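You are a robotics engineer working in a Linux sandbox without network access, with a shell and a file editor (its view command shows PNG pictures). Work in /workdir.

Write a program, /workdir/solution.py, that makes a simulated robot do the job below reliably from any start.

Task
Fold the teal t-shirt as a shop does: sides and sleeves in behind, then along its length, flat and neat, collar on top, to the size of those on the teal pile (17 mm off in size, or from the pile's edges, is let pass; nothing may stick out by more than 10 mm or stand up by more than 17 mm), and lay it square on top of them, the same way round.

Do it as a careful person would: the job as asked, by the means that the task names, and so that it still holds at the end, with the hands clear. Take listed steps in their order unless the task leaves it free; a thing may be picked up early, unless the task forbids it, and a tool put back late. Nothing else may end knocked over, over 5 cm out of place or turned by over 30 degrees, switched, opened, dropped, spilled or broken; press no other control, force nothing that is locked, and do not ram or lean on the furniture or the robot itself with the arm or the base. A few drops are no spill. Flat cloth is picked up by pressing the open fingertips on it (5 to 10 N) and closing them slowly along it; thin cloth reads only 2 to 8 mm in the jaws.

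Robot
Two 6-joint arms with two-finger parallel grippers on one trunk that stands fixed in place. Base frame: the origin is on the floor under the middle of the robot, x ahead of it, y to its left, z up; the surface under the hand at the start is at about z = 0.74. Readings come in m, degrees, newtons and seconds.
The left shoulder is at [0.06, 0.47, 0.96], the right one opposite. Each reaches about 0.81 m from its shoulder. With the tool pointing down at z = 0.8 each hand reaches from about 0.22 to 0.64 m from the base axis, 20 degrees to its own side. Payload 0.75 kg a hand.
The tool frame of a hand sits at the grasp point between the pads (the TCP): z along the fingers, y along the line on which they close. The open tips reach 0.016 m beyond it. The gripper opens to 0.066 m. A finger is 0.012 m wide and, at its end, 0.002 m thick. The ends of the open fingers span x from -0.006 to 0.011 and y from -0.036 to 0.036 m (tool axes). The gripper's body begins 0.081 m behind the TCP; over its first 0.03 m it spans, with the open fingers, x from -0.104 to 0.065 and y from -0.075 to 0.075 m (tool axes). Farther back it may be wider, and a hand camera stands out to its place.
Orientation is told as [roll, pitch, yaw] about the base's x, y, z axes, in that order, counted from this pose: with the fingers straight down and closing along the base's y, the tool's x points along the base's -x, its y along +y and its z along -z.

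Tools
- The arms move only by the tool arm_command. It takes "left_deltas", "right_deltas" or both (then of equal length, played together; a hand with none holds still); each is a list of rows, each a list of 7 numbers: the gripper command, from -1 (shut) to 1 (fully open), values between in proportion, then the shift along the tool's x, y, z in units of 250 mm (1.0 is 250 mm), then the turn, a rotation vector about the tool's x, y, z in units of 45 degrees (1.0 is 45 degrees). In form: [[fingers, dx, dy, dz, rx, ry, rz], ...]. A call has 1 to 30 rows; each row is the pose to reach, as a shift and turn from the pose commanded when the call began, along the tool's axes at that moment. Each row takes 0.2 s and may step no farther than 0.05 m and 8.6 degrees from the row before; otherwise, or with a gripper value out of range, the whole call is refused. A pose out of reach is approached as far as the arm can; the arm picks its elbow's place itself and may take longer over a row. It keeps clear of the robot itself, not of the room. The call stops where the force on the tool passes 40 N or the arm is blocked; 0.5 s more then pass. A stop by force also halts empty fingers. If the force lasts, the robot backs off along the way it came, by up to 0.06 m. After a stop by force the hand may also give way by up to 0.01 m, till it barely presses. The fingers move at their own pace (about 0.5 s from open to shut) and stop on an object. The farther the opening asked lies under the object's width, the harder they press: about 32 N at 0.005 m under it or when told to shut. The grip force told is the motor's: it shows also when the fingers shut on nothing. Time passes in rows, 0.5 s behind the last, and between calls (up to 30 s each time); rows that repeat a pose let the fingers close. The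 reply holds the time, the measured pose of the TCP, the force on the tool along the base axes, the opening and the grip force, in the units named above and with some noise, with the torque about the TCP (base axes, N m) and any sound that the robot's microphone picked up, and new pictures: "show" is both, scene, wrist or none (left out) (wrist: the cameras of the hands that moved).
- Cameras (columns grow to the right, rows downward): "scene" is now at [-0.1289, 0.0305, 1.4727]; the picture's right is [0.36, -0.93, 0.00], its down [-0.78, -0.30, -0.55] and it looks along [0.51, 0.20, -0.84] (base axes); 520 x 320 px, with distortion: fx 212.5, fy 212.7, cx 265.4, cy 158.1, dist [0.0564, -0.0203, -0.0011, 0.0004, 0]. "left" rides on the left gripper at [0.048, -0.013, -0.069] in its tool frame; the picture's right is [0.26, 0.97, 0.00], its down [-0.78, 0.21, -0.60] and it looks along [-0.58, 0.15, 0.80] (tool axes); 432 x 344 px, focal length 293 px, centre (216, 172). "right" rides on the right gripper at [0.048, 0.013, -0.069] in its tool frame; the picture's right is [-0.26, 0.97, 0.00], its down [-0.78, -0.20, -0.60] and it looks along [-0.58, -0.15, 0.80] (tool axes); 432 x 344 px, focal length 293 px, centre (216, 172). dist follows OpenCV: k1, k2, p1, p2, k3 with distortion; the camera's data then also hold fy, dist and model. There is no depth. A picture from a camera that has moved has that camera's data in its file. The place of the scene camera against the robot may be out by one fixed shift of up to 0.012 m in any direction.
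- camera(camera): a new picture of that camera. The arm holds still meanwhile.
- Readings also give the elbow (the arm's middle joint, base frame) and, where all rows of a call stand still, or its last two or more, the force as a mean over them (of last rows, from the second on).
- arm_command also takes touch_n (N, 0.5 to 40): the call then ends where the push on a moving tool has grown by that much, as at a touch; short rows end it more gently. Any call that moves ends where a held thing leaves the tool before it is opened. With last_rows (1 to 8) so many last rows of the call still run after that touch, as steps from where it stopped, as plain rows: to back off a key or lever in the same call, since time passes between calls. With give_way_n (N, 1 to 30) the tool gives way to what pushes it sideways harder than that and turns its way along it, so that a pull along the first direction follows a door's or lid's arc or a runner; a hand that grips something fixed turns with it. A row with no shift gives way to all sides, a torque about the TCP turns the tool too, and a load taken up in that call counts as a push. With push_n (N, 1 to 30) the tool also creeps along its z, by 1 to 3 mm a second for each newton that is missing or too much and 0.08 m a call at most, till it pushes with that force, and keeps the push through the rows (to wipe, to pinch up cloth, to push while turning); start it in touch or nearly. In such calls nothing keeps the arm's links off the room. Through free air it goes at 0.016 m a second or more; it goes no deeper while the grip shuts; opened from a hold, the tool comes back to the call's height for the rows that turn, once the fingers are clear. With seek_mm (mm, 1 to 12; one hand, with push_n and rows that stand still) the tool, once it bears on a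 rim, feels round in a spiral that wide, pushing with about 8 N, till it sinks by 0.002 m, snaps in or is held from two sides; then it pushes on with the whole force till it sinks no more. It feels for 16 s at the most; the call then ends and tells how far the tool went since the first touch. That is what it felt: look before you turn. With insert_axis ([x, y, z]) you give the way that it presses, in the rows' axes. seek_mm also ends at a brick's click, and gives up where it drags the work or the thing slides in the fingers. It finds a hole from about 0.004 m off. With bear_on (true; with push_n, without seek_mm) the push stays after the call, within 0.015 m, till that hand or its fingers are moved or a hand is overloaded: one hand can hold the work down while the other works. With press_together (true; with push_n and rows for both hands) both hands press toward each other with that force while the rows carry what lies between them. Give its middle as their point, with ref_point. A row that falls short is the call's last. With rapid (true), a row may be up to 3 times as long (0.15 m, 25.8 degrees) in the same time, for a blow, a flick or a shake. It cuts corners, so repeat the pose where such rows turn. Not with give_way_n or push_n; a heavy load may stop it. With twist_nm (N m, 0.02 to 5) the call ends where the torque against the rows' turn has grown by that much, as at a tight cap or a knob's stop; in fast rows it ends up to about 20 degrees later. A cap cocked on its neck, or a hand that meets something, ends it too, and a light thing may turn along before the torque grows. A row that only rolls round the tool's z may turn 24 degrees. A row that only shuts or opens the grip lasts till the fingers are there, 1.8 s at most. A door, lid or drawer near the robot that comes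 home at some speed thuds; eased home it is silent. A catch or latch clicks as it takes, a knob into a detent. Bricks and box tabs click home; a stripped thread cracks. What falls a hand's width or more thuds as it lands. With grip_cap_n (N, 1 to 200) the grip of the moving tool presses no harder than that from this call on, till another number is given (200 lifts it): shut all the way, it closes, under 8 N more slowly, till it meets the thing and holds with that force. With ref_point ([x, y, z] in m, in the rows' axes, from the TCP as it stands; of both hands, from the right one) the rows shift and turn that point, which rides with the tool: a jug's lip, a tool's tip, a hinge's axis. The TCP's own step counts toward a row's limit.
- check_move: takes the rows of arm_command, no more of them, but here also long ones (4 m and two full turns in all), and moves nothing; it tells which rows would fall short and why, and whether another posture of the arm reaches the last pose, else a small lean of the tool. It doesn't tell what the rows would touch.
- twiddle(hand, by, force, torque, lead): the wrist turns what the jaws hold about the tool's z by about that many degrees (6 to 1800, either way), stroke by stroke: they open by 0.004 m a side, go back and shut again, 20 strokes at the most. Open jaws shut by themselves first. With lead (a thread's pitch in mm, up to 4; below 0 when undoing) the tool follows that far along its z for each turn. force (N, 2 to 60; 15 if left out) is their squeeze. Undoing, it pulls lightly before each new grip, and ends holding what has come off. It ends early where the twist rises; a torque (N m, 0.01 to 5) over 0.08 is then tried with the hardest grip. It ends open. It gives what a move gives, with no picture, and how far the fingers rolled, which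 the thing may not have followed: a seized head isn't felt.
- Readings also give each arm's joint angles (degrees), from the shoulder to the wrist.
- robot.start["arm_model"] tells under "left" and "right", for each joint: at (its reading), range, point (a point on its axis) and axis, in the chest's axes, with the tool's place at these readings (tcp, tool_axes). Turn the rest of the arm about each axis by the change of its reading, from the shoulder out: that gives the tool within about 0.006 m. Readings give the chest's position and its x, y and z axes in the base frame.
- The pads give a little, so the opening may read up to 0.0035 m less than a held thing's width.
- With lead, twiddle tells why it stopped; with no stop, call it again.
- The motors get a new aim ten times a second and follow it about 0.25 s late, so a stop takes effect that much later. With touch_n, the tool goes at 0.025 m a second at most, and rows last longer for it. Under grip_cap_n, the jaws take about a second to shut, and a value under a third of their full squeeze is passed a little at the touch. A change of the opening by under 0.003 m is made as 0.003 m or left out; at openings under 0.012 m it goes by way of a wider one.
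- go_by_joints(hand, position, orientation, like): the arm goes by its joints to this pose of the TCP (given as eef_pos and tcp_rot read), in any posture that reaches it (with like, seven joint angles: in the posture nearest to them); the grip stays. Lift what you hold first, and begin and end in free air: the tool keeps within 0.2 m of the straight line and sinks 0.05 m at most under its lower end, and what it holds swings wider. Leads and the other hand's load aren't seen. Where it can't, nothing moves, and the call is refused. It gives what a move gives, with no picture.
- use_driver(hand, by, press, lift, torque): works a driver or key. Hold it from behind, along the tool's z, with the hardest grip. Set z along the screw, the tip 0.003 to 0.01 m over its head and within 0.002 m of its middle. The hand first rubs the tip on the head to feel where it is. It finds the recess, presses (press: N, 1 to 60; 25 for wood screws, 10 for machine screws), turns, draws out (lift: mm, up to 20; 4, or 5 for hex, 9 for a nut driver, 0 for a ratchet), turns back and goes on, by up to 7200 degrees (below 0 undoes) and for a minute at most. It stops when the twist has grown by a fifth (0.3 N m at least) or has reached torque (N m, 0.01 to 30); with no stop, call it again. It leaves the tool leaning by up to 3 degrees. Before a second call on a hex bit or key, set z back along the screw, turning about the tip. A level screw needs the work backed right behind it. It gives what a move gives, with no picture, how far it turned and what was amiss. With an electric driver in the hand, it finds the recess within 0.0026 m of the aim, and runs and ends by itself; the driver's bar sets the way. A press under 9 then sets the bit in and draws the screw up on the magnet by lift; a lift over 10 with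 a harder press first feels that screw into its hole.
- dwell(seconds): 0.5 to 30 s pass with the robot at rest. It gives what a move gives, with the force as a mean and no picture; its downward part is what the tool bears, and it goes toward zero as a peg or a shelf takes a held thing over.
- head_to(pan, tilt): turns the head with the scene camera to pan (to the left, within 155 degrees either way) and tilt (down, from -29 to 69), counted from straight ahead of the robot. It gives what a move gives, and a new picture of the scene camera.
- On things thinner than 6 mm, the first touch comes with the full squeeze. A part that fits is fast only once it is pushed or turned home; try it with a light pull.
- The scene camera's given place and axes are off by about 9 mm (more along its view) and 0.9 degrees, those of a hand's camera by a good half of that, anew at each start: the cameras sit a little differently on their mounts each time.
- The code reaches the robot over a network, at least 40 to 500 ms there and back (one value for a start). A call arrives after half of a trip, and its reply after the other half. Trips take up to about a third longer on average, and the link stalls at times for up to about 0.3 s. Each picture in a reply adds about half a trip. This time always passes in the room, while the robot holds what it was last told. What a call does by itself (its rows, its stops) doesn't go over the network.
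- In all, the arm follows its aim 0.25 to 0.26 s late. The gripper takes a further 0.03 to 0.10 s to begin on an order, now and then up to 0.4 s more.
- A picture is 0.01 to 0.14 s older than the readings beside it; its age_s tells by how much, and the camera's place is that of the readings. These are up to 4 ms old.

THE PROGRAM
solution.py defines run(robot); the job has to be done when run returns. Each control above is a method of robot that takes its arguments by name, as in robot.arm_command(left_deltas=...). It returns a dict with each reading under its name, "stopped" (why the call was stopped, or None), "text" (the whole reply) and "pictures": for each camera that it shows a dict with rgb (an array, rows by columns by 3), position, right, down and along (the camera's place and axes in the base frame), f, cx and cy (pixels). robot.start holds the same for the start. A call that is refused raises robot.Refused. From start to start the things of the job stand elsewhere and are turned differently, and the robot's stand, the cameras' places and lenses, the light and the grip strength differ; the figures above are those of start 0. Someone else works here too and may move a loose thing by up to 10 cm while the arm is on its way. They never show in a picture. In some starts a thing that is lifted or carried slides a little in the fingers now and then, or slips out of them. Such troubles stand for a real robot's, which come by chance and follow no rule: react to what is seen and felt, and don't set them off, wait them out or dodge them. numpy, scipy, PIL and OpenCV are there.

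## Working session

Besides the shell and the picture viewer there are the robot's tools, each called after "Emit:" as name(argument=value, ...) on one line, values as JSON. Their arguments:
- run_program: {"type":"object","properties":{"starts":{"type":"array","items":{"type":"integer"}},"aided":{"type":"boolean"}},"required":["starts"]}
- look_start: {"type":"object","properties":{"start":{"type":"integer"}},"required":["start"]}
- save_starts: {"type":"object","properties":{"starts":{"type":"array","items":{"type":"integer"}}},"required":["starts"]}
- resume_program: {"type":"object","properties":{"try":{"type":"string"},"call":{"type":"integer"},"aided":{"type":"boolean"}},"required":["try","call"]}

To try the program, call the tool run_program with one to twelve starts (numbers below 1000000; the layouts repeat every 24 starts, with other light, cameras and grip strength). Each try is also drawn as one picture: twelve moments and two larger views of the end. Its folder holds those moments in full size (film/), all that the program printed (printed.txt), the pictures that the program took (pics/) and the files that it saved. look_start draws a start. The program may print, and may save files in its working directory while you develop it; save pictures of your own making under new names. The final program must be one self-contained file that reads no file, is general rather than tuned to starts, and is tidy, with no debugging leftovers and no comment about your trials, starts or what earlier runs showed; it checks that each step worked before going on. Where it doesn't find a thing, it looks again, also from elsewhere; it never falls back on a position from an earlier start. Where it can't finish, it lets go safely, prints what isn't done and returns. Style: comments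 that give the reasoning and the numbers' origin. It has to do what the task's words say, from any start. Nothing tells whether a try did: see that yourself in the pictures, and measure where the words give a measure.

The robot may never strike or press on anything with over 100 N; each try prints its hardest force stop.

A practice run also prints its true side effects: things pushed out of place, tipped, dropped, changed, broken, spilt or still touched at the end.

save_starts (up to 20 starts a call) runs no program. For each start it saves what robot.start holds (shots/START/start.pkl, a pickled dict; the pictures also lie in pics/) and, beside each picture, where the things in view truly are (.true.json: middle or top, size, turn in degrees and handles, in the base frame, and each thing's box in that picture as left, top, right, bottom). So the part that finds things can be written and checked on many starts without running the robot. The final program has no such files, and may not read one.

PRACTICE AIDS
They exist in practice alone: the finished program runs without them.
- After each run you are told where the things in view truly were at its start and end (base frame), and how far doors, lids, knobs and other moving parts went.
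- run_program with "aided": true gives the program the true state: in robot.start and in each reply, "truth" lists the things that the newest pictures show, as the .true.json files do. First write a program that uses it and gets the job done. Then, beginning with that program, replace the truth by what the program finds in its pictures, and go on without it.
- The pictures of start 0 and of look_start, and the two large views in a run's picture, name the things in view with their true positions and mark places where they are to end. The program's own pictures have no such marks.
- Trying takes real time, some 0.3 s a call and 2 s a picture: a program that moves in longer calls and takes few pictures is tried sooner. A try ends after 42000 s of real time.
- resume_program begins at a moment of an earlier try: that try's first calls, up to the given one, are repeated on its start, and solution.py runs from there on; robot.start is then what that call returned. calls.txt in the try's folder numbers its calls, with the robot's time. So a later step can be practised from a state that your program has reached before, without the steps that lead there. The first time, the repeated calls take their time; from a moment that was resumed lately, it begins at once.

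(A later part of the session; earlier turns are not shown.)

```bash
cd /workdir; cat src/b_vision.py
```

```text
# ---------------------------------------------------------------- pictures

class View:
    """A picture with its camera, corrected by a turn and a shift in the camera's own axes."""

    def __init__(self, picture, correction=np.zeros(6)):
        self.picture = picture
        self.rgb = np.asarray(picture['rgb'], np.float32)
        axes = np.column_stack([picture['right'], picture['down'], picture['along']])
        self.eye = np.array(picture['position']) + axes @ correction[3:]
        self.axes = axes @ Rotation.from_rotvec(correction[:3]).as_matrix()

    def pixels(self, points):
        p = self.picture
        local = (points - self.eye) @ self.axes
        depth = np.maximum(local[..., 2], 1e-3)
        x, y = np.clip(local[..., 0] / depth, -2, 2), np.clip(local[..., 1] / depth, -2, 2)
        k1, k2, p1, p2, k3 = p.get('dist', (0, 0, 0, 0, 0))
        r2 = x * x + y * y
        radial = np.maximum(1 + r2 * (k1 + r2 * (k2 + r2 * k3)), 0.8)
        u = x * radial + 2 * p1 * x * y + p2 * (r2 + 2 * x * x)
        v = y * radial + 2 * p2 * x * y + p1 * (r2 + 2 * y * y)
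        return np.stack([u * p['f'] + p['cx'], v * p.get('fy', p['f']) + p['cy']], -1)

    def colours(self, grid, height):
        """The picture laid out on a grid of (x, y) places at this height; black where it ends."""
        points = np.concatenate([grid, np.full(grid.shape[:2] + (1,), TABLE + height)], -1)
        at = self.pixels(points).astype(np.float32)
        return cv2.remap(self.rgb, at[..., 0], at[..., 1], cv2.INTER_LINEAR)

    def patches(self, grid, height, without=None):
        """The outlines of the teal patches on a grid, as (x, y) points, largest first.

        What the solid with the corners `without` covers in the picture is left out.
        """
        cell = grid[1, 0, 0] - grid[0, 0, 0]
        teal = tealness(self.colours(grid, height))
        if without is not None:
            rays = without - self.eye
            cover = self.eye[:2] + rays[:, :2] * ((TABLE + height - self.eye[2]) / rays[:, 2:])
            cells = np.round((cover - grid[0, 0]) / cell).astype(np.int32)[:, ::-1]
            cv2.fillConvexPoly(teal, cv2.convexHull(np.ascontiguousarray(cells)), -1.0)
        sure = cv2.morphologyEx((teal > 0.07).astype(np.uint8), cv2.MORPH_OPEN, np.ones((3, 3)))
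        # The edge lies half way from wood to cloth; the grey robot does too, so only next to sure cloth.
        mask = (cv2.dilate(sure, np.ones((5, 5))) > 0) & (teal > -0.03)
        contours, _ = cv2.findContours(mask.astype(np.uint8), cv2.RETR_EXTERNAL, cv2.CHAIN_APPROX_NONE)
        contours = sorted(contours, key=cv2.contourArea, reverse=True)
        return [grid[c[:, 0, 1], c[:, 0, 0]] for c in contours if cv2.contourArea(c) * cell ** 2 > 1e-4]


def grid_round(centre, reach, cell):
    """Places (x, y) in rows and columns, out to reach on each side of centre."""
    xs, ys = (np.arange(c - r, c + r, cell) for c, r in zip(centre, np.broadcast_to(reach, 2)))
    return np.stack(np.meshgrid(xs, ys, indexing='ij'), -1)


def tealness(rgb):
    """About +0.2 on the cloth, -0.25 on wood and 0 on the robot, in light and in shadow."""
    return (np.minimum(rgb[..., 1], rgb[..., 2]) - rgb[..., 0]) / (rgb.sum(-1) + 10)


def area(outline):
    return cv2.contourArea(cv2.convexHull(outline.astype(np.float32)))


def farthest(points, way, band=0.002):
    """The middle of the points that lie farthest along a direction."""
    along = points @ way
    return points[along >= along.max() - band].mean(0)


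def edge(outline, outward, middle, reach):
    """A point on the outline's straight edge and its normal, from the stretch within reach of middle."""
    along = left_of(outward)
    places = (outline - middle) @ along
    rim = [farthest(outline[near], outward, 0.001) for near in
           (np.abs(places - place) < 0.003 for place in np.arange(-reach, reach, 0.005)) if near.any()]
    if len(rim) < 8:
        raise Trouble('an edge of the shirt is not in view')
    x, y = ((np.array(rim) - middle) @ np.column_stack([along, outward])).T
    slope, offset = siegelslopes(y, x)          # by medians first, so a hand before the edge does no harm
    close = np.abs(y - offset - slope * x) <= max(0.005, np.median(np.abs(y - offset - slope * x)))
    slope, offset = np.polyfit(x[close], y[close], 1)
    return middle + offset * outward, unit(outward - slope * along)


def printed_area(view, outline, height):
    """How much of what lies well within an outline is not teal (m2)."""
    grid = grid_round((outline.min(0) + outline.max(0)) / 2, np.ptp(outline, axis=0) / 2 + 0.01, 0.002)
    inside = np.zeros(grid.shape[:2], np.uint8)
    cv2.fillPoly(inside, [np.ascontiguousarray(np.round((outline - grid[0, 0]) / 0.002).astype(np.int32)[:, ::-1])], 1)
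    return np.sum((cv2.erode(inside, np.ones((15, 15))) > 0) & (tealness(view.colours(grid, height)) < 0.04)) * 0.002 ** 2


def white_hills(view, outline, height):
    """The places (4 mm2 each) of each print of white hills, 55 cm2 in size, that lies within an outline."""
    grid = grid_round((outline.min(0) + outline.max(0)) / 2, np.ptp(outline, axis=0) / 2 + 0.05, 0.002)
    inside = np.zeros(grid.shape[:2], np.uint8)
    cells = np.round((outline - grid[0, 0]) / 0.002).astype(np.int32)[:, ::-1]
    cv2.fillConvexPoly(inside, cv2.convexHull(np.ascontiguousarray(cells)), 1)
    rgb = view.colours(grid, height)
    # In blue light the white is twice as bright as the cloth, the wood and the print's yellow.
    cloth, white = np.percentile(rgb[inside > 0, 2], (50, 97))
    _, labels = cv2.connectedComponents((rgb[..., 2] > (cloth + white) / 2).astype(np.uint8))
    sizes = np.bincount(labels[inside > 0])
    found = [grid[(labels == label) & (tealness(rgb) < 0.09)] for label in np.flatnonzero(sizes > 600) if label]
    return [hills for hills in found if 800 < len(hills) < 2000]


def visible_tip(pose):
    """The last 5 mm of the fingers are too thin for the scene camera; their middle lies at tool x = 2.5 mm."""
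    return pose.tip + pose.axes @ np.array([0.0025, 0.0, -0.005])


def fingertip_pixel(view, empty, pose):
    """Where the shut fingers end in a scene picture, or None; empty is that picture without the hands."""
    expected, behind = view.pixels(np.array([visible_tip(pose), pose.tip - 0.03 * pose.axes[:, 2]]))
    pointing = unit(expected - behind)
    offsets = np.stack(np.meshgrid(*[np.arange(-16, 16, 0.2)] * 2), -1)
    at = (expected + offsets).astype(np.float32)
    now, before = (cv2.remap(v.rgb, at[..., 0], at[..., 1], cv2.INTER_LINEAR) for v in (view, empty))
    if np.mean(tealness(before) < -0.05) < 0.9:
        return None
    ratio = now[..., 0] / (before[..., 0] + 1)
    # Half way from the wood's brightness to the black fingers'.
    dark = ratio < (np.percentile(ratio, 75) + np.percentile(ratio, 3)) / 2
    count, labels, stats, _ = cv2.connectedComponentsWithStats(dark.astype(np.uint8))
    if count < 2 or np.percentile(ratio, 3) > 0.55:
        return None
    end = farthest(offsets[labels == 1 + np.argmax(stats[1:, cv2.CC_STAT_AREA])], pointing, 0.8)
    return expected + end if np.abs(end).max() < 13 else None


def scene_correction(picture, tips, pixels):
    """The camera's turn and shift that bring the fingertips to their pixels.

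    The residuals are weighed by what is stated of them: the arms read to about a pixel, and the
    camera is off by about 0.9 degrees and, with its fixed shift, by about 12 mm.
    """
    spread = np.array([math.radians(0.7)] * 3 + [0.009] * 3)

    def residuals(scaled):
        return np.append(View(picture, scaled * spread).pixels(tips) - pixels, scaled)
    return least_squares(residuals, np.zeros(6), loss='soft_l1', f_scale=2.0).x * spread


def wrist_correction(pictures, pose):
    """The hand camera's shift across its view that puts the shut fingertips at their peak in its pictures."""
    # The fingers ride with the camera, so they alone are dark in every picture.
    bright = cv2.GaussianBlur(np.max([np.asarray(p['rgb'], np.float32).max(-1) for p in pictures], 0), (0, 0), 1.0)
    view = View(pictures[-1])
    peak = pose.tip + 0.0085 * pose.axes[:, 0]      # the corner of the fingers' end that faces the camera
    expected = view.pixels(peak)
    u, v = np.round(expected).astype(int)
    window = bright[v - 60:v + 70, u - 70:u + 70].astype(np.uint8)
    dark = cv2.threshold(window, 0, 1, cv2.THRESH_BINARY_INV | cv2.THRESH_OTSU)[1]
    _, labels, stats, _ = cv2.connectedComponentsWithStats(dark)
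    rows, columns = np.nonzero(labels == 1 + np.argmax(stats[1:, cv2.CC_STAT_AREA]))
    found = farthest(np.column_stack([columns + u - 70, rows + v - 60]), np.array([0, -1]), 2)
    depth = (peak - view.eye) @ view.axes[:, 2]
    return np.array([0, 0, 0, *((expected - found) * depth / view.picture['f']), 0])
```

```bash
cd /workdir; sed -n 1,420p src/c_job.py
```

```text
# ---------------------------------------------------------------- the job

# The goods' sizes: a shirt of the pile, the pile of three, and the loose shirt when it lies flat.
PILE_WIDTH, PILE_LENGTH, PILE_HEIGHT = 0.189, 0.229, 0.062
HALF_BODY, SHIRT_LENGTH = 0.1625, 0.44
# The folds, each at the cuffs and at the hem. They are round, and relax by some 20 mm in all when the
# shirt is turned over. The strip tapers, so that its hem half will lie hidden under its collar half.
NEAR_FOLD = 0.085, 0.08         # from the shirt's middle
STRIP = 0.166, 0.1525           # from the near fold to the far one
HEM_SHORT = 0.016               # the hem ends this far short of the collar's tips
LAY = 0.027, 0.002
HEAD = -15, 47                  # pan and tilt that take in all that the arms reach
TABLE_GRID = grid_round((0.56, -0.2), (0.36, 0.65), 0.002)
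RIGHT_CAMERA = np.array([0.048, 0.013, -0.069])
RIGHT_CAMERA_AXES = np.array([[-0.26, 0.97, 0.0], [-0.78, -0.2, -0.6], [-0.58, -0.15, 0.8]])

# A corner to pinch: where the scene camera sees it, the direction in which it is the outermost bit,
# the way from it to the middle of the grip, the direction of the outer finger, how the hand stands,
# the height of its outline, the most that the jaws may read, and whether it is a rounded right angle.
Corner = namedtuple('Corner', 'place outward inset outer yaw pitch roll opening height thickest shape',
                    defaults=[0.0, 0.0, 0.04, 0.004, 0.02, 'pointed'])


class Frame(namedtuple('Frame', 'origin along')):
    """A level frame; `across` points to the left of `along`."""

    @property
    def across(self):
        return left_of(self.along)

    def at(self, along, across):
        return self.origin + along * self.along + across * self.across

    def of(self, points):
        return (np.asarray(points)[..., :2] - self.origin) @ np.column_stack([self.along, self.across])

    def turn_to(self, other):
        return wrap(heading(other.along) - heading(self.along))

    def near(self, other, distance, degrees):
        return np.linalg.norm(self.origin - other.origin) < distance and abs(self.turn_to(other)) < degrees

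    def moved(self, along, across=0.0, turn=0.0):
        return Frame(self.at(along, across), direction(heading(self.along) + turn))

    def rim(self, outline, side, places):
        """How far the outline reaches to the left (side 1) or right (side -1) at these places along the frame."""
        along, across = self.of(outline).T
        return np.array([np.max(side * across[np.abs(along - place) < 0.005], initial=0.0) for place in places])

    def toward(self, other, share):
        return Frame(self.origin + (other.origin - self.origin) * share,
                     direction(heading(self.along) + self.turn_to(other) * share))


# Side by side where both hands reach them: the folded shirt before it is turned over, and the pile.
STAGE = Frame(np.array([0.36, 0.1]), direction(-15))
BENCH = Frame(np.array([0.375, -0.19]), direction(0))


def print_frame(hills):
    """The frame of a folded shirt, toward its collar, by its print.

    On the pile's shirts the hills lie 50 mm behind the middle. They taper toward the collar, and
    their long axis is 1.9 degrees off the shirt's width.
    """
    middle = hills.mean(0)
    up = np.linalg.svd(hills - middle, full_matrices=False)[2][1]
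    along = direction(heading(up * np.sign(np.sum(((hills - middle) @ up) ** 3))) + 1.9)
    return Frame(middle + 0.05 * along, along)


def pile_corners(pile, margin=0.0):
    return np.array([pile.at(a * (PILE_LENGTH / 2 + margin), b * (PILE_WIDTH / 2 + margin)) for a in (-1, 1) for b in (-1, 1)])


CLEAR = 0.045       # the fingertips lie up to 20 mm from where they are read and seen


class Stroke(namedtuple('Stroke', 'pile side length bend')):
    """A push of the pile with the right hand's two open fingertips.

    It goes toward side (degrees from the pile's collar) and turns the pile by bend (degrees a metre).
    """

    def frame(self, gone):
        """The pile's middle and the direction of the push, when the stroke has gone this far."""
        turn = self.bend * gone
        return self.pile.moved(0, 0, self.side + turn / 2).moved(gone, 0, turn / 2)

    def end(self):
        return self.frame(self.length).moved(0, 0, -self.side)

    def pusher(self, gone, clear=0.0):
        """To bend the pile's way, the push has to pass its middle by the curvature times its half depth squared.

        The fingers widen upward; pitched, only their tips touch. From behind the wrist has less room for that.
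        """
        frame = self.frame(gone)
        depth, pitch = (PILE_WIDTH / 2, 26) if self.side else (PILE_LENGTH / 2, 18)
        return Pose(over(frame.at(-depth - clear, -depth ** 2 * math.radians(self.bend)), 0.018), pitched(heading(frame.along), pitch))

    def possible(self, margin):
        """Within reach, over the table (its near edge lies at x < 0.225) and clear of the robot, which ends at y = -0.7."""
        for gone, clear in ((0, CLEAR), (0, 0), (self.length, 0)):
            tip, axes, _ = self.pusher(gone, clear)
            span, _, bend, turn = posture('right', tip, axes)
            if min(0.625 + clear - span, max(tip[0] - 0.275, min(tip[0] - 0.24, -0.7 - tip[1])),
                   0.002 * (126 - bend), 0.002 * (172 - abs(turn))) < margin:
                return False
        return True


def way_home(pile, home, most=4, margin=0.0, bound=np.inf):
    """The best of the ways of up to so many strokes that bring the pile home: its cost and its strokes.

    The cost is the miss in metres, with 30 degrees as 4 cm, and 7 mm or more for each stroke; ways
    that cost more than bound are of no interest. The pile stays on the fingers round a bend of 400
    degrees a metre. It ends some 15 mm from where a stroke should take it, so later ones need that room.
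    """
    distance = np.linalg.norm(pile.origin - home.origin)
    best = math.hypot(distance, pile.turn_to(home) * 0.04 / 30), []
    if not most or max(0.007 * math.ceil(distance / 0.24), distance - 0.24 * most) > min(bound, best[0]):
        return best
    for side in (-90, 0, 90):
        ahead = pile.moved(0, 0, side).of(home.origin)[0]
        lengths = {min(distance, longest) for longest in (0.24, 0.14, 0.07)[:most] if ahead > 0.02}
        # To turn the pile, the first stroke may also take it beyond home.
        for length in sorted(lengths | ({0.05, 0.1} if not margin and abs(ahead) < 0.07 else set()), reverse=True):
            for turn in (0, -13, 13, -26, 26, -39, 39):
                stroke = Stroke(pile, side, length, turn / length)
                price = 0.007 + 0.004 * (stroke.bend / 400) ** 2
                if abs(stroke.bend) < 400 and stroke.possible(margin):
                    cost, rest = way_home(stroke.end(), home, most - 1, 0.015, min(bound, best[0]) - price)
                    if cost + price < best[0]:
                        best = cost + price, [stroke, *rest]
    return best


class Job:
    def __init__(self, robot):
        self.robot = robot
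        self.arms = Arms(robot)
        self.correction = {camera: np.zeros(6) for camera in ('scene', *HANDS)}
        self.pile = self.home = None
        self.laid = None        # once the shirt lies on the pile: the pile's frame within that of the shirt's print
        self.way = []           # the stations through which the cloth was carried since it was pinched

    # ---- looking

    def view(self, camera):
        return View(self.arms.reading['pictures'][camera], self.correction[camera])

    def look_down(self, frame, height):
        """The right hand's view from 0.37 m straight above, with the frame's length between the open fingers."""
        aimed = np.column_stack([np.append(frame.along, 0), np.append(-frame.across, 0), -UP])
        axes = aimed @ Rotation.from_matrix(RIGHT_CAMERA_AXES).as_matrix()
        station = {'right': Pose(over(frame.origin, height + 0.37) - axes @ (RIGHT_CAMERA - TIP * UP), axes, OPEN)}
        self.arms.move(station, station)
        self.arms.move(self.against_trail(station), show='wrist')
        return self.view('right')

    def stand_back(self, *before, hands=HANDS):
        """Takes the hands up and aside, where they hide neither the shirt nor the pile."""
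        aside = {h: Pose(np.array([0.3, 0.45 * SIDE[h], 1.12]), pitched(-20 * SIDE[h], 25), OPEN) for h in hands}
        if self.arms.move(*before, aside, show='scene'):
            return
        for hand in hands:
            self.arms.free(hand, aside[hand])
        self.arms.move(aside, show='scene')

    def seek(self, what, find):
        """What find makes of the newest scene picture; failing that, of new ones from here and from other sides."""
        found = find(self.view('scene'))
        for pan, tilt in (0, 0), (-25, 0), (25, 5), (-45, -10), (0, 15):
            if found is not None:
                break
            found = find(View(self.robot.head_to(pan=HEAD[0] + pan, tilt=HEAD[1] + tilt)['pictures']['scene'], self.correction['scene']))
            self.arms.reading = self.robot.head_to(pan=HEAD[0], tilt=HEAD[1])
        if found is None:
            raise Trouble(what + ' is not in view')
        return found

    def shirt(self, height=0.005):
        """The outline of the loose shirt: the largest teal patch beside the pile."""
        pile = np.array([over(corner, z) for corner in pile_corners(self.pile, 0.02) for z in (0, PILE_HEIGHT)])
        return self.seek('the shirt', lambda view: next(
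            (patch for patch in view.patches(TABLE_GRID, height, pile) if area(patch) > 0.008), None))

    def calibrate(self):
        """Finds how the cameras sit, by showing them the shut fingertips at places all over the table."""
        self.stand_back()
        self.arms.reading = self.robot.head_to(pan=HEAD[0], tilt=HEAD[1])
        empty = self.view('scene')
        tips, pixels, close_ups = [], [], {hand: [] for hand in HANDS}
        for places in (((0.27, 0.22), (0.27, -0.15)), ((0.42, 0.2), (0.45, -0.2)), ((0.58, 0.15), (0.6, -0.2)),
                       ((0.55, 0.03), (0.66, -0.42)), ((0.27, 0.05), (0.6, -0.6))):
            station = {h: reaching(h, over(place, 0.12), pitched(-70 * SIDE[h], 30), gap=0.0)
                       for h, place in zip(HANDS, places)}
            self.arms.move(station, station, show='both')
            for hand in HANDS:
                close_ups[hand].append(self.arms.reading['pictures'][hand])
                pixel = fingertip_pixel(self.view('scene'), empty, self.arms.pose(hand))
                if pixel is not None:
                    tips.append(visible_tip(self.arms.pose(hand)))
                    pixels.append(pixel)
        if tips:
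            self.correction['scene'] = scene_correction(empty.picture, np.array(tips), np.array(pixels))
        for hand in HANDS:
            self.correction[hand] = wrist_correction(close_ups[hand], self.arms.pose(hand))
        self.stand_back()

    def folded(self, height, near=None):
        """The frame of the folded shirt nearest to a place, or else of the one that is best centred on its print."""
        def find(view):
            # The print may cut an outline into pieces.
            pieces = [piece for piece in view.patches(TABLE_GRID, height) if area(piece) > 0.002]
            outlines = [np.concatenate([other for other in pieces if np.linalg.norm(other.mean(0) - piece.mean(0)) < 0.17])
                        for piece in pieces]
            found = [(print_frame(hills), outline.mean(0) if near is None else near)
                     for outline in outlines if area(outline) > 0.015 for hills in white_hills(view, outline, height)]
            misses = [np.linalg.norm(frame.origin - place) for frame, place in found]
            return found[np.argmin(misses)][0] if found and min(misses) < (0.05 if near is None else 0.3) else None
        return self.seek('a folded shirt with its print on top', find)

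    def find_pile(self, near=None):
        if self.laid is None:
            self.pile = self.folded(PILE_HEIGHT - 0.003, near)
        else:
            top = self.folded(PILE_HEIGHT + 0.026, near)
            self.pile = Frame(top.at(*self.laid.origin), direction(heading(top.along) + heading(self.laid.along)))

    def track_pile(self):
        """Looks for the pile anew; where someone else has put it meanwhile is its new place."""
        left = self.pile
        self.find_pile(left.origin)
        if not self.pile.near(left, 0.015, 8):
            self.home = Frame(self.home.origin + self.pile.origin - left.origin,
                              direction(heading(self.home.along) + left.turn_to(self.pile)))

    # ---- gripping

    @staticmethod
    def grip_axes(hand, corner, place, extra_roll):
        return leaned(level(hand, over(place, 0.002), corner.yaw, corner.pitch), corner.outer, corner.roll + extra_roll)

    def corner_close_up(self, hand, corner):
        """The corner as the hand's own camera sees it, or None."""
        window = 0.05 if corner.shape == 'rounded' else 0.035
        patches = self.view(hand).patches(grid_round(corner.place, 0.07, 0.001), corner.height)
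        if corner.shape == 'rounded':
            inside = tuple(corner.place - 0.03 * corner.outward)
            patches = sorted(patches, key=lambda p: cv2.pointPolygonTest(p.astype(np.float32), inside, True))[-1:]
        near = [p[np.linalg.norm(p - corner.place, axis=1) < window] for p in patches]
        if not any(len(p) for p in near):
            return None
        near = np.concatenate(near)
        if corner.shape == 'rounded':
            sides = [direction(heading(corner.outward) + turn) for turn in (-45, 45)]
            found = sum((near @ side).max() * side for side in sides)
        else:
            # A rolled-up cuff ends bluntly: take the middle of that end.
            found = farthest(near, corner.outward, 0.008 if corner.shape == 'rolled' else 0.002)
        return found if np.linalg.norm(found - corner.place) < window - 0.004 else None

    def pinch(self, corners, hover=0.035, via=()):
        """Pinches corners off the table, {hand: Corner}, and tells where they lay; a hand that misses aims anew."""
        arms = self.arms
        corners, places = dict(corners), {}
        self.way = []
        for attempt, extra_roll in enumerate((0, 4, -3, 7)):
            def above(height, gap):
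                return {h: Pose(over(c.place + c.inset, height), self.grip_axes(h, c, c.place + c.inset, extra_roll), gap)
                        for h, c in corners.items()}
            if not arms.move(*([*via, above(hover + 0.04, OPEN)] if attempt == 0 else []), above(hover + 0.007, OPEN), show='wrist'):
                raise Trouble('a corner cannot be reached')
            for hand, corner in corners.items():
                found = self.corner_close_up(hand, corner)
                if found is None:
                    raise Trouble('a corner is not where it was seen')
                corners[hand] = corner._replace(place=found)
            # The soft joints trail their aim by millimetres: take that out on the way down, twice.
            for height in (0.024, 0.011):
                station = {}
                for hand, corner in corners.items():
                    aim = over(corner.place + corner.inset, height) - 0.9 * (arms.tip(hand) - arms.aim[hand].tip)
                    axes = self.grip_axes(hand, corner, aim[:2], extra_roll)
                    # Pressing goes on along the fingers, by about 8 mm.
                    station[hand] = Pose(aim - np.append(0.008 * axes[:2, 2], 0), axes, corner.opening)
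                arms.move(station, show='wrist' if height < 0.02 else 'none')
            # Press, then close along the table; a hair's shift in each row keeps it to its 0.2 s.
            closing = [{h: Pose(p.tip + 0.0006 * (i % 2 == 0) * p.axes[:, 0], p.axes, share * p.gap) for h, p in station.items()}
                       for i, share in enumerate((0.6, 0.2, 0, 0, 0))]
            arms.move(*[station] * 5, *closing, push_n=min(6 + attempt, 8), show='both')
            places.update({hand: corner.place for hand, corner in corners.items()})
            for hand, corner in list(corners.items()):
                if not arms.holds(hand) or arms.gap(hand) < 0.0008:
                    corners[hand] = corner._replace(inset=corner.inset - 0.003 * corner.outer)
                elif arms.gap(hand) > corner.thickest and attempt < 2:
                    corners[hand] = corner._replace(inset=corner.inset + 0.004 * corner.outer)
                else:
                    del corners[hand]
            if not corners:
                return places
            # Opening wide on the table would drag the cloth along.
            arms.move(*({h: Pose(arms.aim[h].tip + rise * UP, arms.aim[h].axes, 0.013) for h in corners} for rise in (0.01, 0.04)))
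        raise Trouble('the cloth does not come into the fingers')

    def carry(self, *stations, **options):
        """Moves with cloth in the hands and checks that it is still there."""
        self.way += [{h: self.arms.aim[h] for h in stations[0]}, *stations]
        done = self.arms.move(*stations, **options)
        if not all(self.arms.holds(hand) for hand in stations[0]):
            raise Trouble('the cloth slipped out of the fingers')
        if not done:
            raise Trouble('a move was cut short')

    def against_trail(self, station):
        """The station, aimed beyond by as much as the soft joints now trail their aim."""
        return {h: reaching(h, p.tip - 0.9 * (self.arms.tip(h) - self.arms.aim[h].tip), p.axes, gap=p.gap)
                for h, p in station.items()}

    def let_go(self, **sweeps):
        """Opens a little, brushes each hand's pinched end flat by its sweep, and stands back."""
        self.way = []
        held = dict(self.arms.aim)
        self.stand_back(*({h: reaching(h, p.tip + np.append(sweeps.get(h, np.zeros(2)) * share + [0, aside * SIDE[h]], rise), p.axes, gap=gap)
                           for h, p in held.items()}
                          for share, rise, aside, gap in ((0, 0.001, 0, 0.012), (0.5, 0.002, 0, 0.025), (1, 0.004, 0, None),
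                                                          (1, 0.07, 0, None), (1, 0.14, 0.06, None))))

    def put_down(self):
        """After a mishap: takes what is still held back the way it came, and lets go."""
        if self.way and any(self.arms.holds(hand) for hand in HANDS):
            reached = np.argmin([sum(np.linalg.norm(p.tip - self.arms.tip(h)) for h, p in station.items()) for station in self.way])
            self.arms.move(*({h: reaching(h, p.tip + 0.02 * UP, p.axes) for h, p in station.items()}
                             for station in self.way[reached::-1]), step=0.035)
        self.let_go()

    def attempt(self, step, tries=3):
        """Does a step; after a mishap it puts the cloth down and begins the step again with a new look."""
        for left in reversed(range(tries)):
            try:
                self.track_pile()
                return step()
            except Trouble:
                self.put_down()
                if not left:
                    raise

    # ---- the steps

    def spread(self):
        """Lifts the heap by its outermost bits, the sleeves, shakes it out and draws it onto the table."""
        heap = self.shirt(0.01)
        corners = {}
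        # The right hand bites less deep, since a corner of the hem lies 40 mm inside that sleeve's end.
        for hand, way, inset, opening in ('left', 140, 0.018, 0.055), ('right', -100, 0.014, 0.046):
            place = farthest(heap, direction(way))
            inward = unit(heap.mean(0) - place)
            corners[hand] = Corner(place, direction(way), inset * inward, -inward, bearing(hand, place), pitch=14, opening=opening)
        self.pinch(corners, hover=0.06)

        def apart(x, half, height, pitch, yaw=50, y=0.0, turn=0):
            return {h: reaching(h, over((x, y) + SIDE[h] * half * direction(90 + turn), height),
                                pitched(turn - SIDE[h] * yaw, pitch)) for h in HANDS}
        off = {h: Pose(self.arms.tip(h) + [0, 0.01 * SIDE[h], 0.09], self.arms.aim[h].axes) for h in HANDS}
        self.carry(off, apart(0.458, 0.18, 0.42, 50), apart(0.458, 0.216, 0.42, 50))
        if self.arms.tip('left')[1] - self.arms.tip('right')[1] < 2 * 0.216 - 0.02:
            raise Trouble('the hands hold more than the sleeves')
        shakes = [apart(0.458, 0.206, 0.5, 50), apart(0.458, 0.186, 0.36, 50)] * 2
        self.carry(*shakes, apart(0.458, 0.206, 0.42, 50), apart(0.458, 0.216, 0.42, 50), step=0.149, turn=25, rapid=True)
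        self.carry(apart(0.635, 0.214, 0.33, 58, 35, 0.012, -12), apart(0.4, 0.218, 0.055, 20, 50, 0.063, -12),
                   apart(0.325, 0.219, 0.017, 15, 50, 0.08, -12))
        self.let_go()

    def pinch_open_side(self):
        """Takes the right cuff and hem corner of the shirt that lies spread, hem away from the robot."""
        outline = self.shirt()
        hem_left, hem_right = farthest(outline, direction(28)), farthest(outline, direction(-52))
        if abs(np.linalg.norm(hem_left - hem_right) - 2 * HALF_BODY) > 0.03:
            raise Trouble('the shirt did not come open')
        leftward = unit(hem_left - hem_right)
        ahead = -left_of(leftward)
        outward = unit(farthest(outline, -leftward) - (hem_right - 0.22 * ahead + 0.05 * leftward))
        cuff = farthest(outline, outward)
        self.pinch({'left': Corner(cuff, outward, -0.003 * outward, outward, bearing('left', cuff), pitch=14, roll=7,
                                   opening=0.034, height=0.008, thickest=0.0045, shape='rolled'),
                    'right': Corner(hem_right, unit(ahead - leftward), 0.007 * leftward - 0.014 * ahead, -leftward, 20)},
                   via=[{'left': reaching('left', over((0.30, 0.0), 0.16), pitched(-60), 15),
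                         'right': reaching('right', over((0.52, -0.2), 0.16), pitched(25), 15)}])
        self.carry({h: Pose(self.arms.tip(h) + 0.055 * UP, self.arms.aim[h].axes) for h in HANDS},
                   {'left': reaching('left', over((0.31, 0.03), 0.24), pitched(-66), 25),
                    'right': reaching('right', over((0.56, -0.14), 0.18), pitched(0), 25)}, step=0.045)

    def lay_crosswise(self):
        """Hangs the shirt by one side's cuff and hem corner and draws it across the table."""
        def hanging(x, height, lean=0, hem_ahead=0.0, hem_lower=0.083, twist=0, span=0.285):
            half = math.sqrt(span ** 2 - hem_lower ** 2) / 2
            return {'left': reaching('left', over((x, 0.01 + half), height), pitched(twist - 75), lean),
                    'right': reaching('right', over((x + hem_ahead, 0.01 - half), height - hem_lower), pitched(-60), lean)}
        self.carry(hanging(0.46, 0.40, 25, 0.03), hanging(0.50, 0.52, 45), step=0.045)
        # A twist of the cuff lets the shoulders swing open where they still lie over the back.
        self.carry(hanging(0.50, 0.52, 45, twist=80), hanging(0.50, 0.52, 45), show='scene')
        self.carry(hanging(0.69, 0.51, 60), hanging(0.69, 0.47, 60), step=0.04)
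        self.carry(hanging(0.48, 0.33, 25, 0.015, 0.08, span=0.305), hanging(0.25, 0.19, 0, 0.025, 0.072, span=0.32), step=0.04, show='scene')

    def fold_near_side(self):
        """Lays the side that still hangs from the hands over onto the shirt's back."""
        middle = (self.arms.tip('left') + self.arms.tip('right'))[:2] / 2
        point, normal = edge(self.shirt(), np.array([1.0, 0.0]), middle + [0.22, -0.06], 0.08)
        frame = Frame(point - HALF_BODY * normal, -left_of(normal))
        along = frame.of(middle)[0]
        (fold, hem_fold), cuff, hem = NEAR_FOLD, 0.225, 0.142
        slant = (fold - hem_fold) / 0.22

        def sides(at_cuff, at_hem):
            shortened = slant * (at_hem[0] + hem)
            return {'left': reaching('left', over(frame.at(along - 0.1575, at_cuff[0]), at_cuff[1]), pitched(-90)),
```

```bash
cd /workdir; sed -n 420,740p src/c_job.py
```

```text
            return {'left': reaching('left', over(frame.at(along - 0.1575, at_cuff[0]), at_cuff[1]), pitched(-90)),
                    'right': reaching('right', over(frame.at(along + 0.1575 - shortened, at_hem[0]), at_hem[1]), pitched(-80))}
        self.carry(sides((-fold - 0.02, cuff - fold), (-hem_fold - 0.005, hem - hem_fold + 0.005)),
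                   sides((-fold + 0.04, 0.8 * (cuff - fold)), (-hem_fold + 0.015, hem - hem_fold)),
                   sides((cuff - 2 * fold, 0.016), (hem - 2 * hem_fold, 0.014)), step=0.03, show='both')
        self.let_go(left=0.012 * frame.across, right=0.012 * frame.across)

    def press(self, stations, push, step, retrace=False):
        """Presses the fingertips down, slides them through the stations, and lifts them off there or where they began."""
        def raised(station, rise):
            return {h: reaching(h, p.tip + rise * UP, p.axes, gap=p.gap) for h, p in station.items()}
        # Hands come and go at the height of the pile with the shirt on it and 5 cm more.
        high = max(0.09, TABLE + 0.15 - min(p.tip[2] for p in stations[0].values()))
        done = (self.arms.move(raised(stations[0], high), stations[0])
                and self.arms.move(*[stations[0]] * 9, *stations[1:], stations[-1], step=step, push_n=push, show='both'))
        if retrace and done:
            way_out = [*(raised(station, 0.015) for station in stations[-2::-1]), raised(stations[0], high)]
        else:
            way_out = [raised({h: self.arms.aim[h] for h in stations[0]}, rise) for rise in (0.03, high)]
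        self.stand_back(*way_out, hands=tuple(stations[0]))
        return done

    def body_frame(self, outline):
        """The frame of the crosswise shirt, from its far side seam, with the origin at the collar; and its length."""
        hem = farthest(outline, direction(-45))
        point, normal = edge(outline, np.array([1.0, 0.0]), hem + [0, 0.11], 0.09)
        frame = Frame(point - HALF_BODY * normal, -left_of(normal))
        ends = frame.of(outline)[:, 0]
        return Frame(frame.at(ends.min(), 0), frame.along), np.ptp(ends)

    def smooth(self):
        """Pulls out the pleat that hanging leaves at the armpit, and brings the far sleeve within reach."""
        frame, length = self.body_frame(self.shirt())
        goal = Frame(np.array([0.37, 0.36]), direction(-90))

        def pressed(frame, length):
            return {'left': Pose(over(frame.at(0.055, 0.01), 0.014), pitched(-50), 0.0),
                    'right': Pose(over(frame.at(length - 0.06, 0.01), 0.014), pitched(50), 0.0)}
        self.press([pressed(frame, length), pressed(goal, SHIRT_LENGTH + 0.025)], 6, 0.015)

    def half_folded(self):
        """Whether the shirt lies flat on its face, with a straight fold near the robot and the far sleeve out."""
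        outline = self.shirt()
        frame, length = self.body_frame(outline)
        cuff = frame.of(farthest(outline, unit(frame.across - 0.35 * frame.along)))
        fold = frame.rim(outline, -1, np.arange(0.06, 0.41, 0.02))
        return (abs(length - SHIRT_LENGTH) < 0.02 and np.linalg.norm(cuff - (0.105, 0.245)) < 0.035
                and 0.03 < fold.min() and fold.max() < 0.11 and printed_area(self.view('scene'), outline, 0.005) < 0.001)

    def fold_first_side(self):
        """Gets from the heap to a shirt that lies crosswise on its face with its near side folded in.

        A shirt that comes to lie badly is hung up anew by its far side, which also turns it over.
        """
        lying = 'heap'
        for _ in range(5):
            try:
                if lying == 'heap':
                    self.attempt(self.spread)
                    self.attempt(self.pinch_open_side, 2)
                else:
                    self.attempt(lambda: self.pinch(self.far_corners()))
                    self.carry({h: reaching(h, self.arms.tip(h) + [-0.03, 0, 0.12], self.arms.aim[h].axes) for h in HANDS})
                lying = 'heap'
                self.lay_crosswise()
                self.fold_near_side()
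                self.smooth()
                lying = 'crosswise'
                if self.half_folded():
                    return
            except Trouble:
                lying = 'heap'
                self.put_down()
        raise Trouble('the shirt does not come to lie flat')

    def near_fold_frame(self):
        outline = self.shirt()
        middle = (outline.min(0) + outline.max(0)) / 2
        point, normal = edge(outline, np.array([-1.0, 0.0]), middle, 0.18)
        return outline, Frame(point, left_of(normal))

    def far_corners(self):
        outline, frame = self.near_fold_frame()
        along, across = frame.along, frame.across
        to_cuff, to_hem = unit(across - 0.35 * along), unit(across + along)
        hem_part = outline[frame.of(outline)[:, 0] > 0.1]
        return {'left': Corner(farthest(outline, to_cuff), to_cuff, -0.006 * to_cuff, to_cuff, heading(along) + 20, roll=3,
                               opening=0.034, thickest=0.0045),
                'right': Corner(farthest(hem_part, to_hem), to_hem, -0.007 * across - 0.014 * along, across, heading(along), roll=2)}

    def fold_far_side(self):
        """Folds the far side and its sleeve in, so that a strip as wide as the pile is left."""
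        self.pinch(self.far_corners())
        _, frame = self.near_fold_frame()
        along, across, yaw = frame.along, frame.across, heading(frame.along)
        (cuff_along, cuff), (hem_along, hem) = (frame.of(self.arms.tip(hand)) for hand in HANDS)
        fold, hem_fold = STRIP
        cuff_end, hem_end = 2 * fold - cuff, 2 * hem_fold - hem
        # Where a fold runs aslant of the shirt, what is folded over it also shifts along the shirt.
        near_slant = (NEAR_FOLD[0] - NEAR_FOLD[1]) / 0.315
        far_slant = (fold - hem_fold - NEAR_FOLD[0] + NEAR_FOLD[1]) / 0.22

        def sides(at_cuff, at_hem, twist, lean):
            return {'left': reaching('left', over(frame.at(cuff_along - near_slant * (cuff - at_cuff[0]), at_cuff[0]), at_cuff[1]),
                                     leaned(pitched(yaw + twist), -across, lean)),
                    'right': reaching('right', over(frame.at(hem_along - (near_slant + far_slant) * (hem - at_hem[0]), at_hem[0]), at_hem[1]),
                                      leaned(pitched(yaw + lean / 2), -across, lean))}
        self.carry(sides((cuff - 0.04, 0.055), (hem - 0.012, 0.035), 15, 0), sides((hem_fold, 0.11), (hem_fold + 0.005, 0.072), 0, 0),
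                   sides((cuff_end + 0.06, 0.08), (hem_end + 0.025, 0.058), -5, 8), step=0.035)
        self.carry(self.against_trail(sides((cuff_end, 0.022), (hem_end, 0.015), -6, 16)), step=0.03, show='both')
        self.let_go(left=-0.03 * unit(across + 0.3 * along), right=-0.02 * across)

    def rectangle(self, along, reach, height=0.006):
        """The folded shirt's frame, length and width; along is roughly its long direction."""
        outline = self.shirt(height)
        middle = outline.mean(0)
        (left, left_normal), (right, right_normal) = (edge(outline, side * left_of(along), middle, reach) for side in (1, -1))
        frame = Frame((left + right) / 2, -left_of(unit(left_normal - right_normal)))
        ends = frame.of(outline)[:, 0]
        return (Frame(frame.at((ends.min() + ends.max()) / 2, 0), frame.along), np.ptp(ends),
                (left - right) @ frame.across)

    def strip(self):
        """The frame and width of the shirt with both sides folded in."""
        frame, length, width = self.rectangle(direction(-90), 0.17)
        if abs(length - SHIRT_LENGTH) > 0.04 or np.ptp(frame.of(self.shirt())[:, 1]) > STRIP[0] + 0.045:
            raise Trouble('the sides do not lie folded in')
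        return frame, width

    def fold_length(self):
        """Lays the hem half over the sleeves, so that they stay in when the shirt is turned over."""
        outline = self.shirt()
        frame, width = self.strip()
        # The left hand reaches only the near corner, and only aslant; pitched, it also clears the right one.
        yaw = {hand: heading(frame.along) + 90 - 35 * SIDE[hand] for hand in HANDS}
        pitches, corners = (26, -6), {}
        for hand, pitch in zip(HANDS, pitches):
            aside = -SIDE[hand] * frame.across
            corners[hand] = Corner(farthest(outline, unit(frame.along + aside)), unit(frame.along + aside),
                                   -0.01 * frame.along - 0.012 * aside, direction(yaw[hand] - 90), yaw[hand], pitch, roll=7)
        places = self.pinch(corners, via=[{h: Pose(over(c.place + [0, 0.1 * SIDE[h]], 0.16), pitched(c.yaw, c.pitch)) for h, c in corners.items()}])
        left, right = (frame.of(self.arms.tip(hand)) for hand in HANDS)
        start, (askew, half) = (left + right) / 2, (right - left) / 2
        bite = np.mean([frame.of(place)[0] for place in places.values()]) - start[0] + 0.019

        def hem(frame, along, height, slope, lean):
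            """The grip that is nearer the hem's edge leads in the cloth's own direction, or the strip would hang askew."""
            ahead, up = askew * direction(slope)
            return {h: reaching(h, over(frame.at(along - SIDE[h] * ahead, -SIDE[h] * (half + 0.003)), height - SIDE[h] * up),
                                leaned(pitched(yaw[h], pitch), -SIDE[h] * frame.along, turn))
                    for h, pitch, turn in zip(HANDS, pitches, lean)}
        # The hands share too little room for the whole fold, so they first draw the strip toward them.
        frame = Frame(frame.at(*start), frame.along)
        self.carry(hem(frame, 0.02, 0.1, 50, (8, 0)), step=0.035)
        self.carry(self.against_trail(hem(frame, frame.origin[1] + 0.195, 0.225, 75, (18, 0))), step=0.035, show='both')
        outline = self.shirt()
        tips = frame.at(frame.of(outline)[:, 0].min(), 0)
        point, normal = edge(outline, -frame.across, tips + 0.1 * frame.along, 0.06)
        collar = Frame(point - normal * width / 2, left_of(normal))
        collar = Frame(collar.at(collar.of(outline)[:, 0].min(), 0), collar.along)
        along = collar.along
        self.carry(hem(collar, HEM_SHORT + bite + 0.17, 0.22, 90, (12, 0)), hem(collar, HEM_SHORT + bite + 0.05, 0.095, 120, (4, 16)), step=0.04, show='both')
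        self.carry(self.against_trail(hem(collar, HEM_SHORT + bite, 0.032, 170, (0, 26))), step=0.03, show='both')
        self.let_go(left=-0.03 * along, right=-0.03 * along)

    def slide(self, way, height, push, hands=HANDS, behind=0.0, skew=0, part=0.012):
        """Presses shut fingers on a thing and slides it through the frames of way.

        Two hands stand side by side, this far behind its middle and askew by this angle. They lean
        apart, so pressing brings their tips together; parting them by as much keeps cloth taut.
        """
        frames = [a.toward(b, share) for a, b in zip(way, way[1:]) for share in np.arange(0, 1, 0.2)] + [way[-1]]
        pair = len(hands) - 1
        stations = []
        for i, frame in enumerate(frames):
            yaw, half = heading(frame.along) + skew, 0.065 + part * min(1, i / 2)
            stations.append({h: reaching(h, over(frame.at(-behind, 0) + pair * SIDE[h] * half * direction(yaw + 90), height),
                                         pitched(yaw), 18 * pair, 0.0) for h in hands})
        return self.press(stations, push, 0.03)

    def make_room(self):
        """Slides the pile aside where it stands in the way of the hem."""
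        overlap = pile_corners(self.pile)[:, 1].max() + 0.22
        if overlap > 0:
            goal = Frame(self.pile.origin - [0, overlap + 0.015], self.pile.along)
            self.slide([self.pile, goal], PILE_HEIGHT + 0.012, 10, ('right',))
            self.find_pile(goal.origin)

    def packet(self, along):
        """The frame (toward the crease) and the length of the folded shirt while it lies face down."""
        frame, length, width = self.rectangle(along, 0.08, 0.015)
        if abs(length - PILE_LENGTH) > 0.045 or abs(width - PILE_WIDTH) > 0.045:
            raise Trouble('the shirt does not lie folded')
        return frame, length

    def stage(self):
        """Turns the folded shirt's collar end toward the robot; it lags the fingers by a twelfth of the turn."""
        shirt = self.packet(direction(-90))[0]
        for _ in range(3):
            lag = shirt.turn_to(STAGE) / 12
            self.slide([shirt, STAGE.moved(0, 0, lag)], 0.03, 4, skew=min(40, 6 * lag))
            shirt = self.packet(STAGE.along)[0]
            if shirt.near(STAGE, 0.03, 10):
                return
        raise Trouble('the folded shirt does not slide')

    def fetch_pile(self):
        """Slides the pile onto the bench: one hand brings it within reach of both, and both turn it."""
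        self.track_pile()
        for _ in range(4):
            if self.pile.origin[1] < BENCH.origin[1] - 0.03:
                way = [Frame(BENCH.origin + [0, aside], self.pile.along) for aside in (-0.1, 0.005) if BENCH.origin[1] + aside > self.pile.origin[1]]
                self.slide([self.pile, *way], PILE_HEIGHT + 0.012, 10, ('right',))
            else:
                # The soft arms take up about 7 degrees of a turn.
                self.slide([self.pile, BENCH.moved(0, 0, np.clip(2 * self.pile.turn_to(BENCH), -7, 7))], PILE_HEIGHT + 0.02, 6, part=0.006)
            self.find_pile(BENCH.origin)
            if self.pile.near(BENCH, 0.025, 8):
                return
        if not self.pile.near(BENCH, 0.045, 15):
            raise Trouble('the pile does not slide')

    def turn_onto_pile(self):
        """Takes the folded shirt by both ends of its crease, lets it hang and lays it face up on the pile."""
        shirt, length = self.packet(STAGE.along)

        def holding(frame, along, half, height, lean=0):
            yaw = heading(frame.along)
            return {h: reaching(h, over(frame.at(along, half * SIDE[h]), height),
                                leaned(pitched(yaw + (90 - lean / 2) * SIDE[h], -14), -frame.along, lean)) for h in HANDS}
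        self.pinch({h: Corner(shirt.at(length / 2 - 0.008, 0.09 * SIDE[h]), unit(SIDE[h] * shirt.across + shirt.along),
                              -0.008 * shirt.along - 0.02 * SIDE[h] * shirt.across, shirt.along, heading(shirt.along) + 90 * SIDE[h],
                              pitch=-14, roll=4, opening=0.045, height=0.015, shape='rounded') for h in HANDS},
                   hover=0.075, via=[holding(shirt, 0.1, 0.1, 0.2)])
        left, right = (self.arms.tip(hand)[:2] for hand in HANDS)
        start, half = Frame((left + right) / 2, -left_of(unit(left - right))), np.linalg.norm(left - right) / 2
        # The crease ends up this far behind the fingertips.
        goal = self.pile.moved(LAY[0] - PILE_LENGTH / 2, LAY[1])

        def at(along, height, lean=0):
            return holding(goal, along, half + 0.002, PILE_HEIGHT + height, lean)
        self.carry(holding(start, 0, half, 0.08), holding(start, 0.01, half + 0.002, 0.3), at(0.225, 0.255),
                   at(0.21, 0.21, 4), at(0.16, 0.15, 8), at(0.06, 0.08, 12), step=0.045, show='both')
        self.carry(self.against_trail(at(0, 0.024, 15)), step=0.025, show='both')
        self.let_go(left=-0.02 * goal.along, right=-0.02 * goal.along)

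    def from_above(self, height):
        """The right hand's view of the pile from straight above, and the teal outline in it."""
        view = self.look_down(self.pile.moved(0, 0, -90), PILE_HEIGHT)
        self.stand_back(hands=('right',))
        # The print may cut the outline into pieces.
        pieces = [p for p in view.patches(grid_round(self.pile.origin, 0.18, 0.001), height)
                  if np.all(np.abs(self.pile.of(p.mean(0))) < (0.14, 0.11))]
        if not pieces:
            raise Trouble('the pile is not where it was seen')
        return view, np.concatenate(pieces)

    def lay_on_pile(self):
        self.from_above(PILE_HEIGHT - 0.003)
        self.attempt(self.turn_onto_pile, 2)
        self.from_above(PILE_HEIGHT + 0.018)
        self.pat()
        self.from_above(PILE_HEIGHT + 0.018)
        top = self.folded(PILE_HEIGHT + 0.026, self.pile.origin)
        if not top.near(self.pile, 0.045, 15):
            raise Trouble('the shirt does not lie square on the pile')
        self.laid = Frame(top.of(self.pile.origin), direction(top.turn_to(self.pile)))

    def pat(self):
        """Presses the air out from under the shirt's thickest places: the sleeves and the crease."""
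        def above(place, height):
            return {'right': reaching('right', over(self.pile.at(*place), PILE_HEIGHT + height), pitched(heading(self.pile.along)), gap=OPEN)}
        places = ((0.03, 0.04), (0.03, -0.04), (-0.02, 0), (-0.095, 0.04), (-0.095, -0.04))
        self.arms.move(above(places[0], 0.1))
        for place in places:
            self.arms.move(*(above(place, height) for height in (0.06, 0.008, 0.008, 0.07)), step=0.035)
        self.stand_back(hands=('right',))

    def return_pile(self):
        """Pushes the pile back by its lowest shirt: pressing on top would slide the folded shirt off."""
        for _ in range(9):
            strokes = way_home(self.pile, self.home)[1]
            if not strokes or self.pile.near(self.home, 0.025, 15):
                break
            stroke = strokes[0]
            # The fingertips come down well clear of the pile and glide on the table.
            poses = [stroke.pusher(0, CLEAR), *map(stroke.pusher, np.linspace(0, stroke.length, 2 + int(stroke.length / 0.04)))]
            self.press([{'right': reaching('right', pose.tip, pose.axes, gap=OPEN)} for pose in poses], 2, 0.015, retrace=True)
            self.find_pile(stroke.end().origin)
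        if not self.pile.near(self.home, 0.04, 25):
            raise Trouble('the pile is not back in its place')

    def survey(self):
        self.calibrate()
        self.find_pile()
        self.home = self.pile
        self.make_room()


def run(robot):
    job = Job(robot)
    steps = [('finding the pile and the shirt', job.survey),
             ('folding the first side in', job.fold_first_side),
             ('folding the second side in', lambda: job.attempt(job.fold_far_side, 2)),
             ('folding the shirt along its length', lambda: job.attempt(job.fold_length, 2)),
             ('turning the folded shirt', job.stage),
             ('fetching the pile', job.fetch_pile),
             ('laying the shirt on the pile', job.lay_on_pile),
             ('putting the pile back', job.return_pile)]
    for number, (name, step) in enumerate(steps):
        try:
            step()
        except (Trouble, robot.Refused) as trouble:
            print(f'Stopped, since {trouble}. Not done: {", ".join(name for name, _ in steps[number:])}.')
            job.put_down()
            return
    print('Done: the shirt lies folded on the pile.')
```

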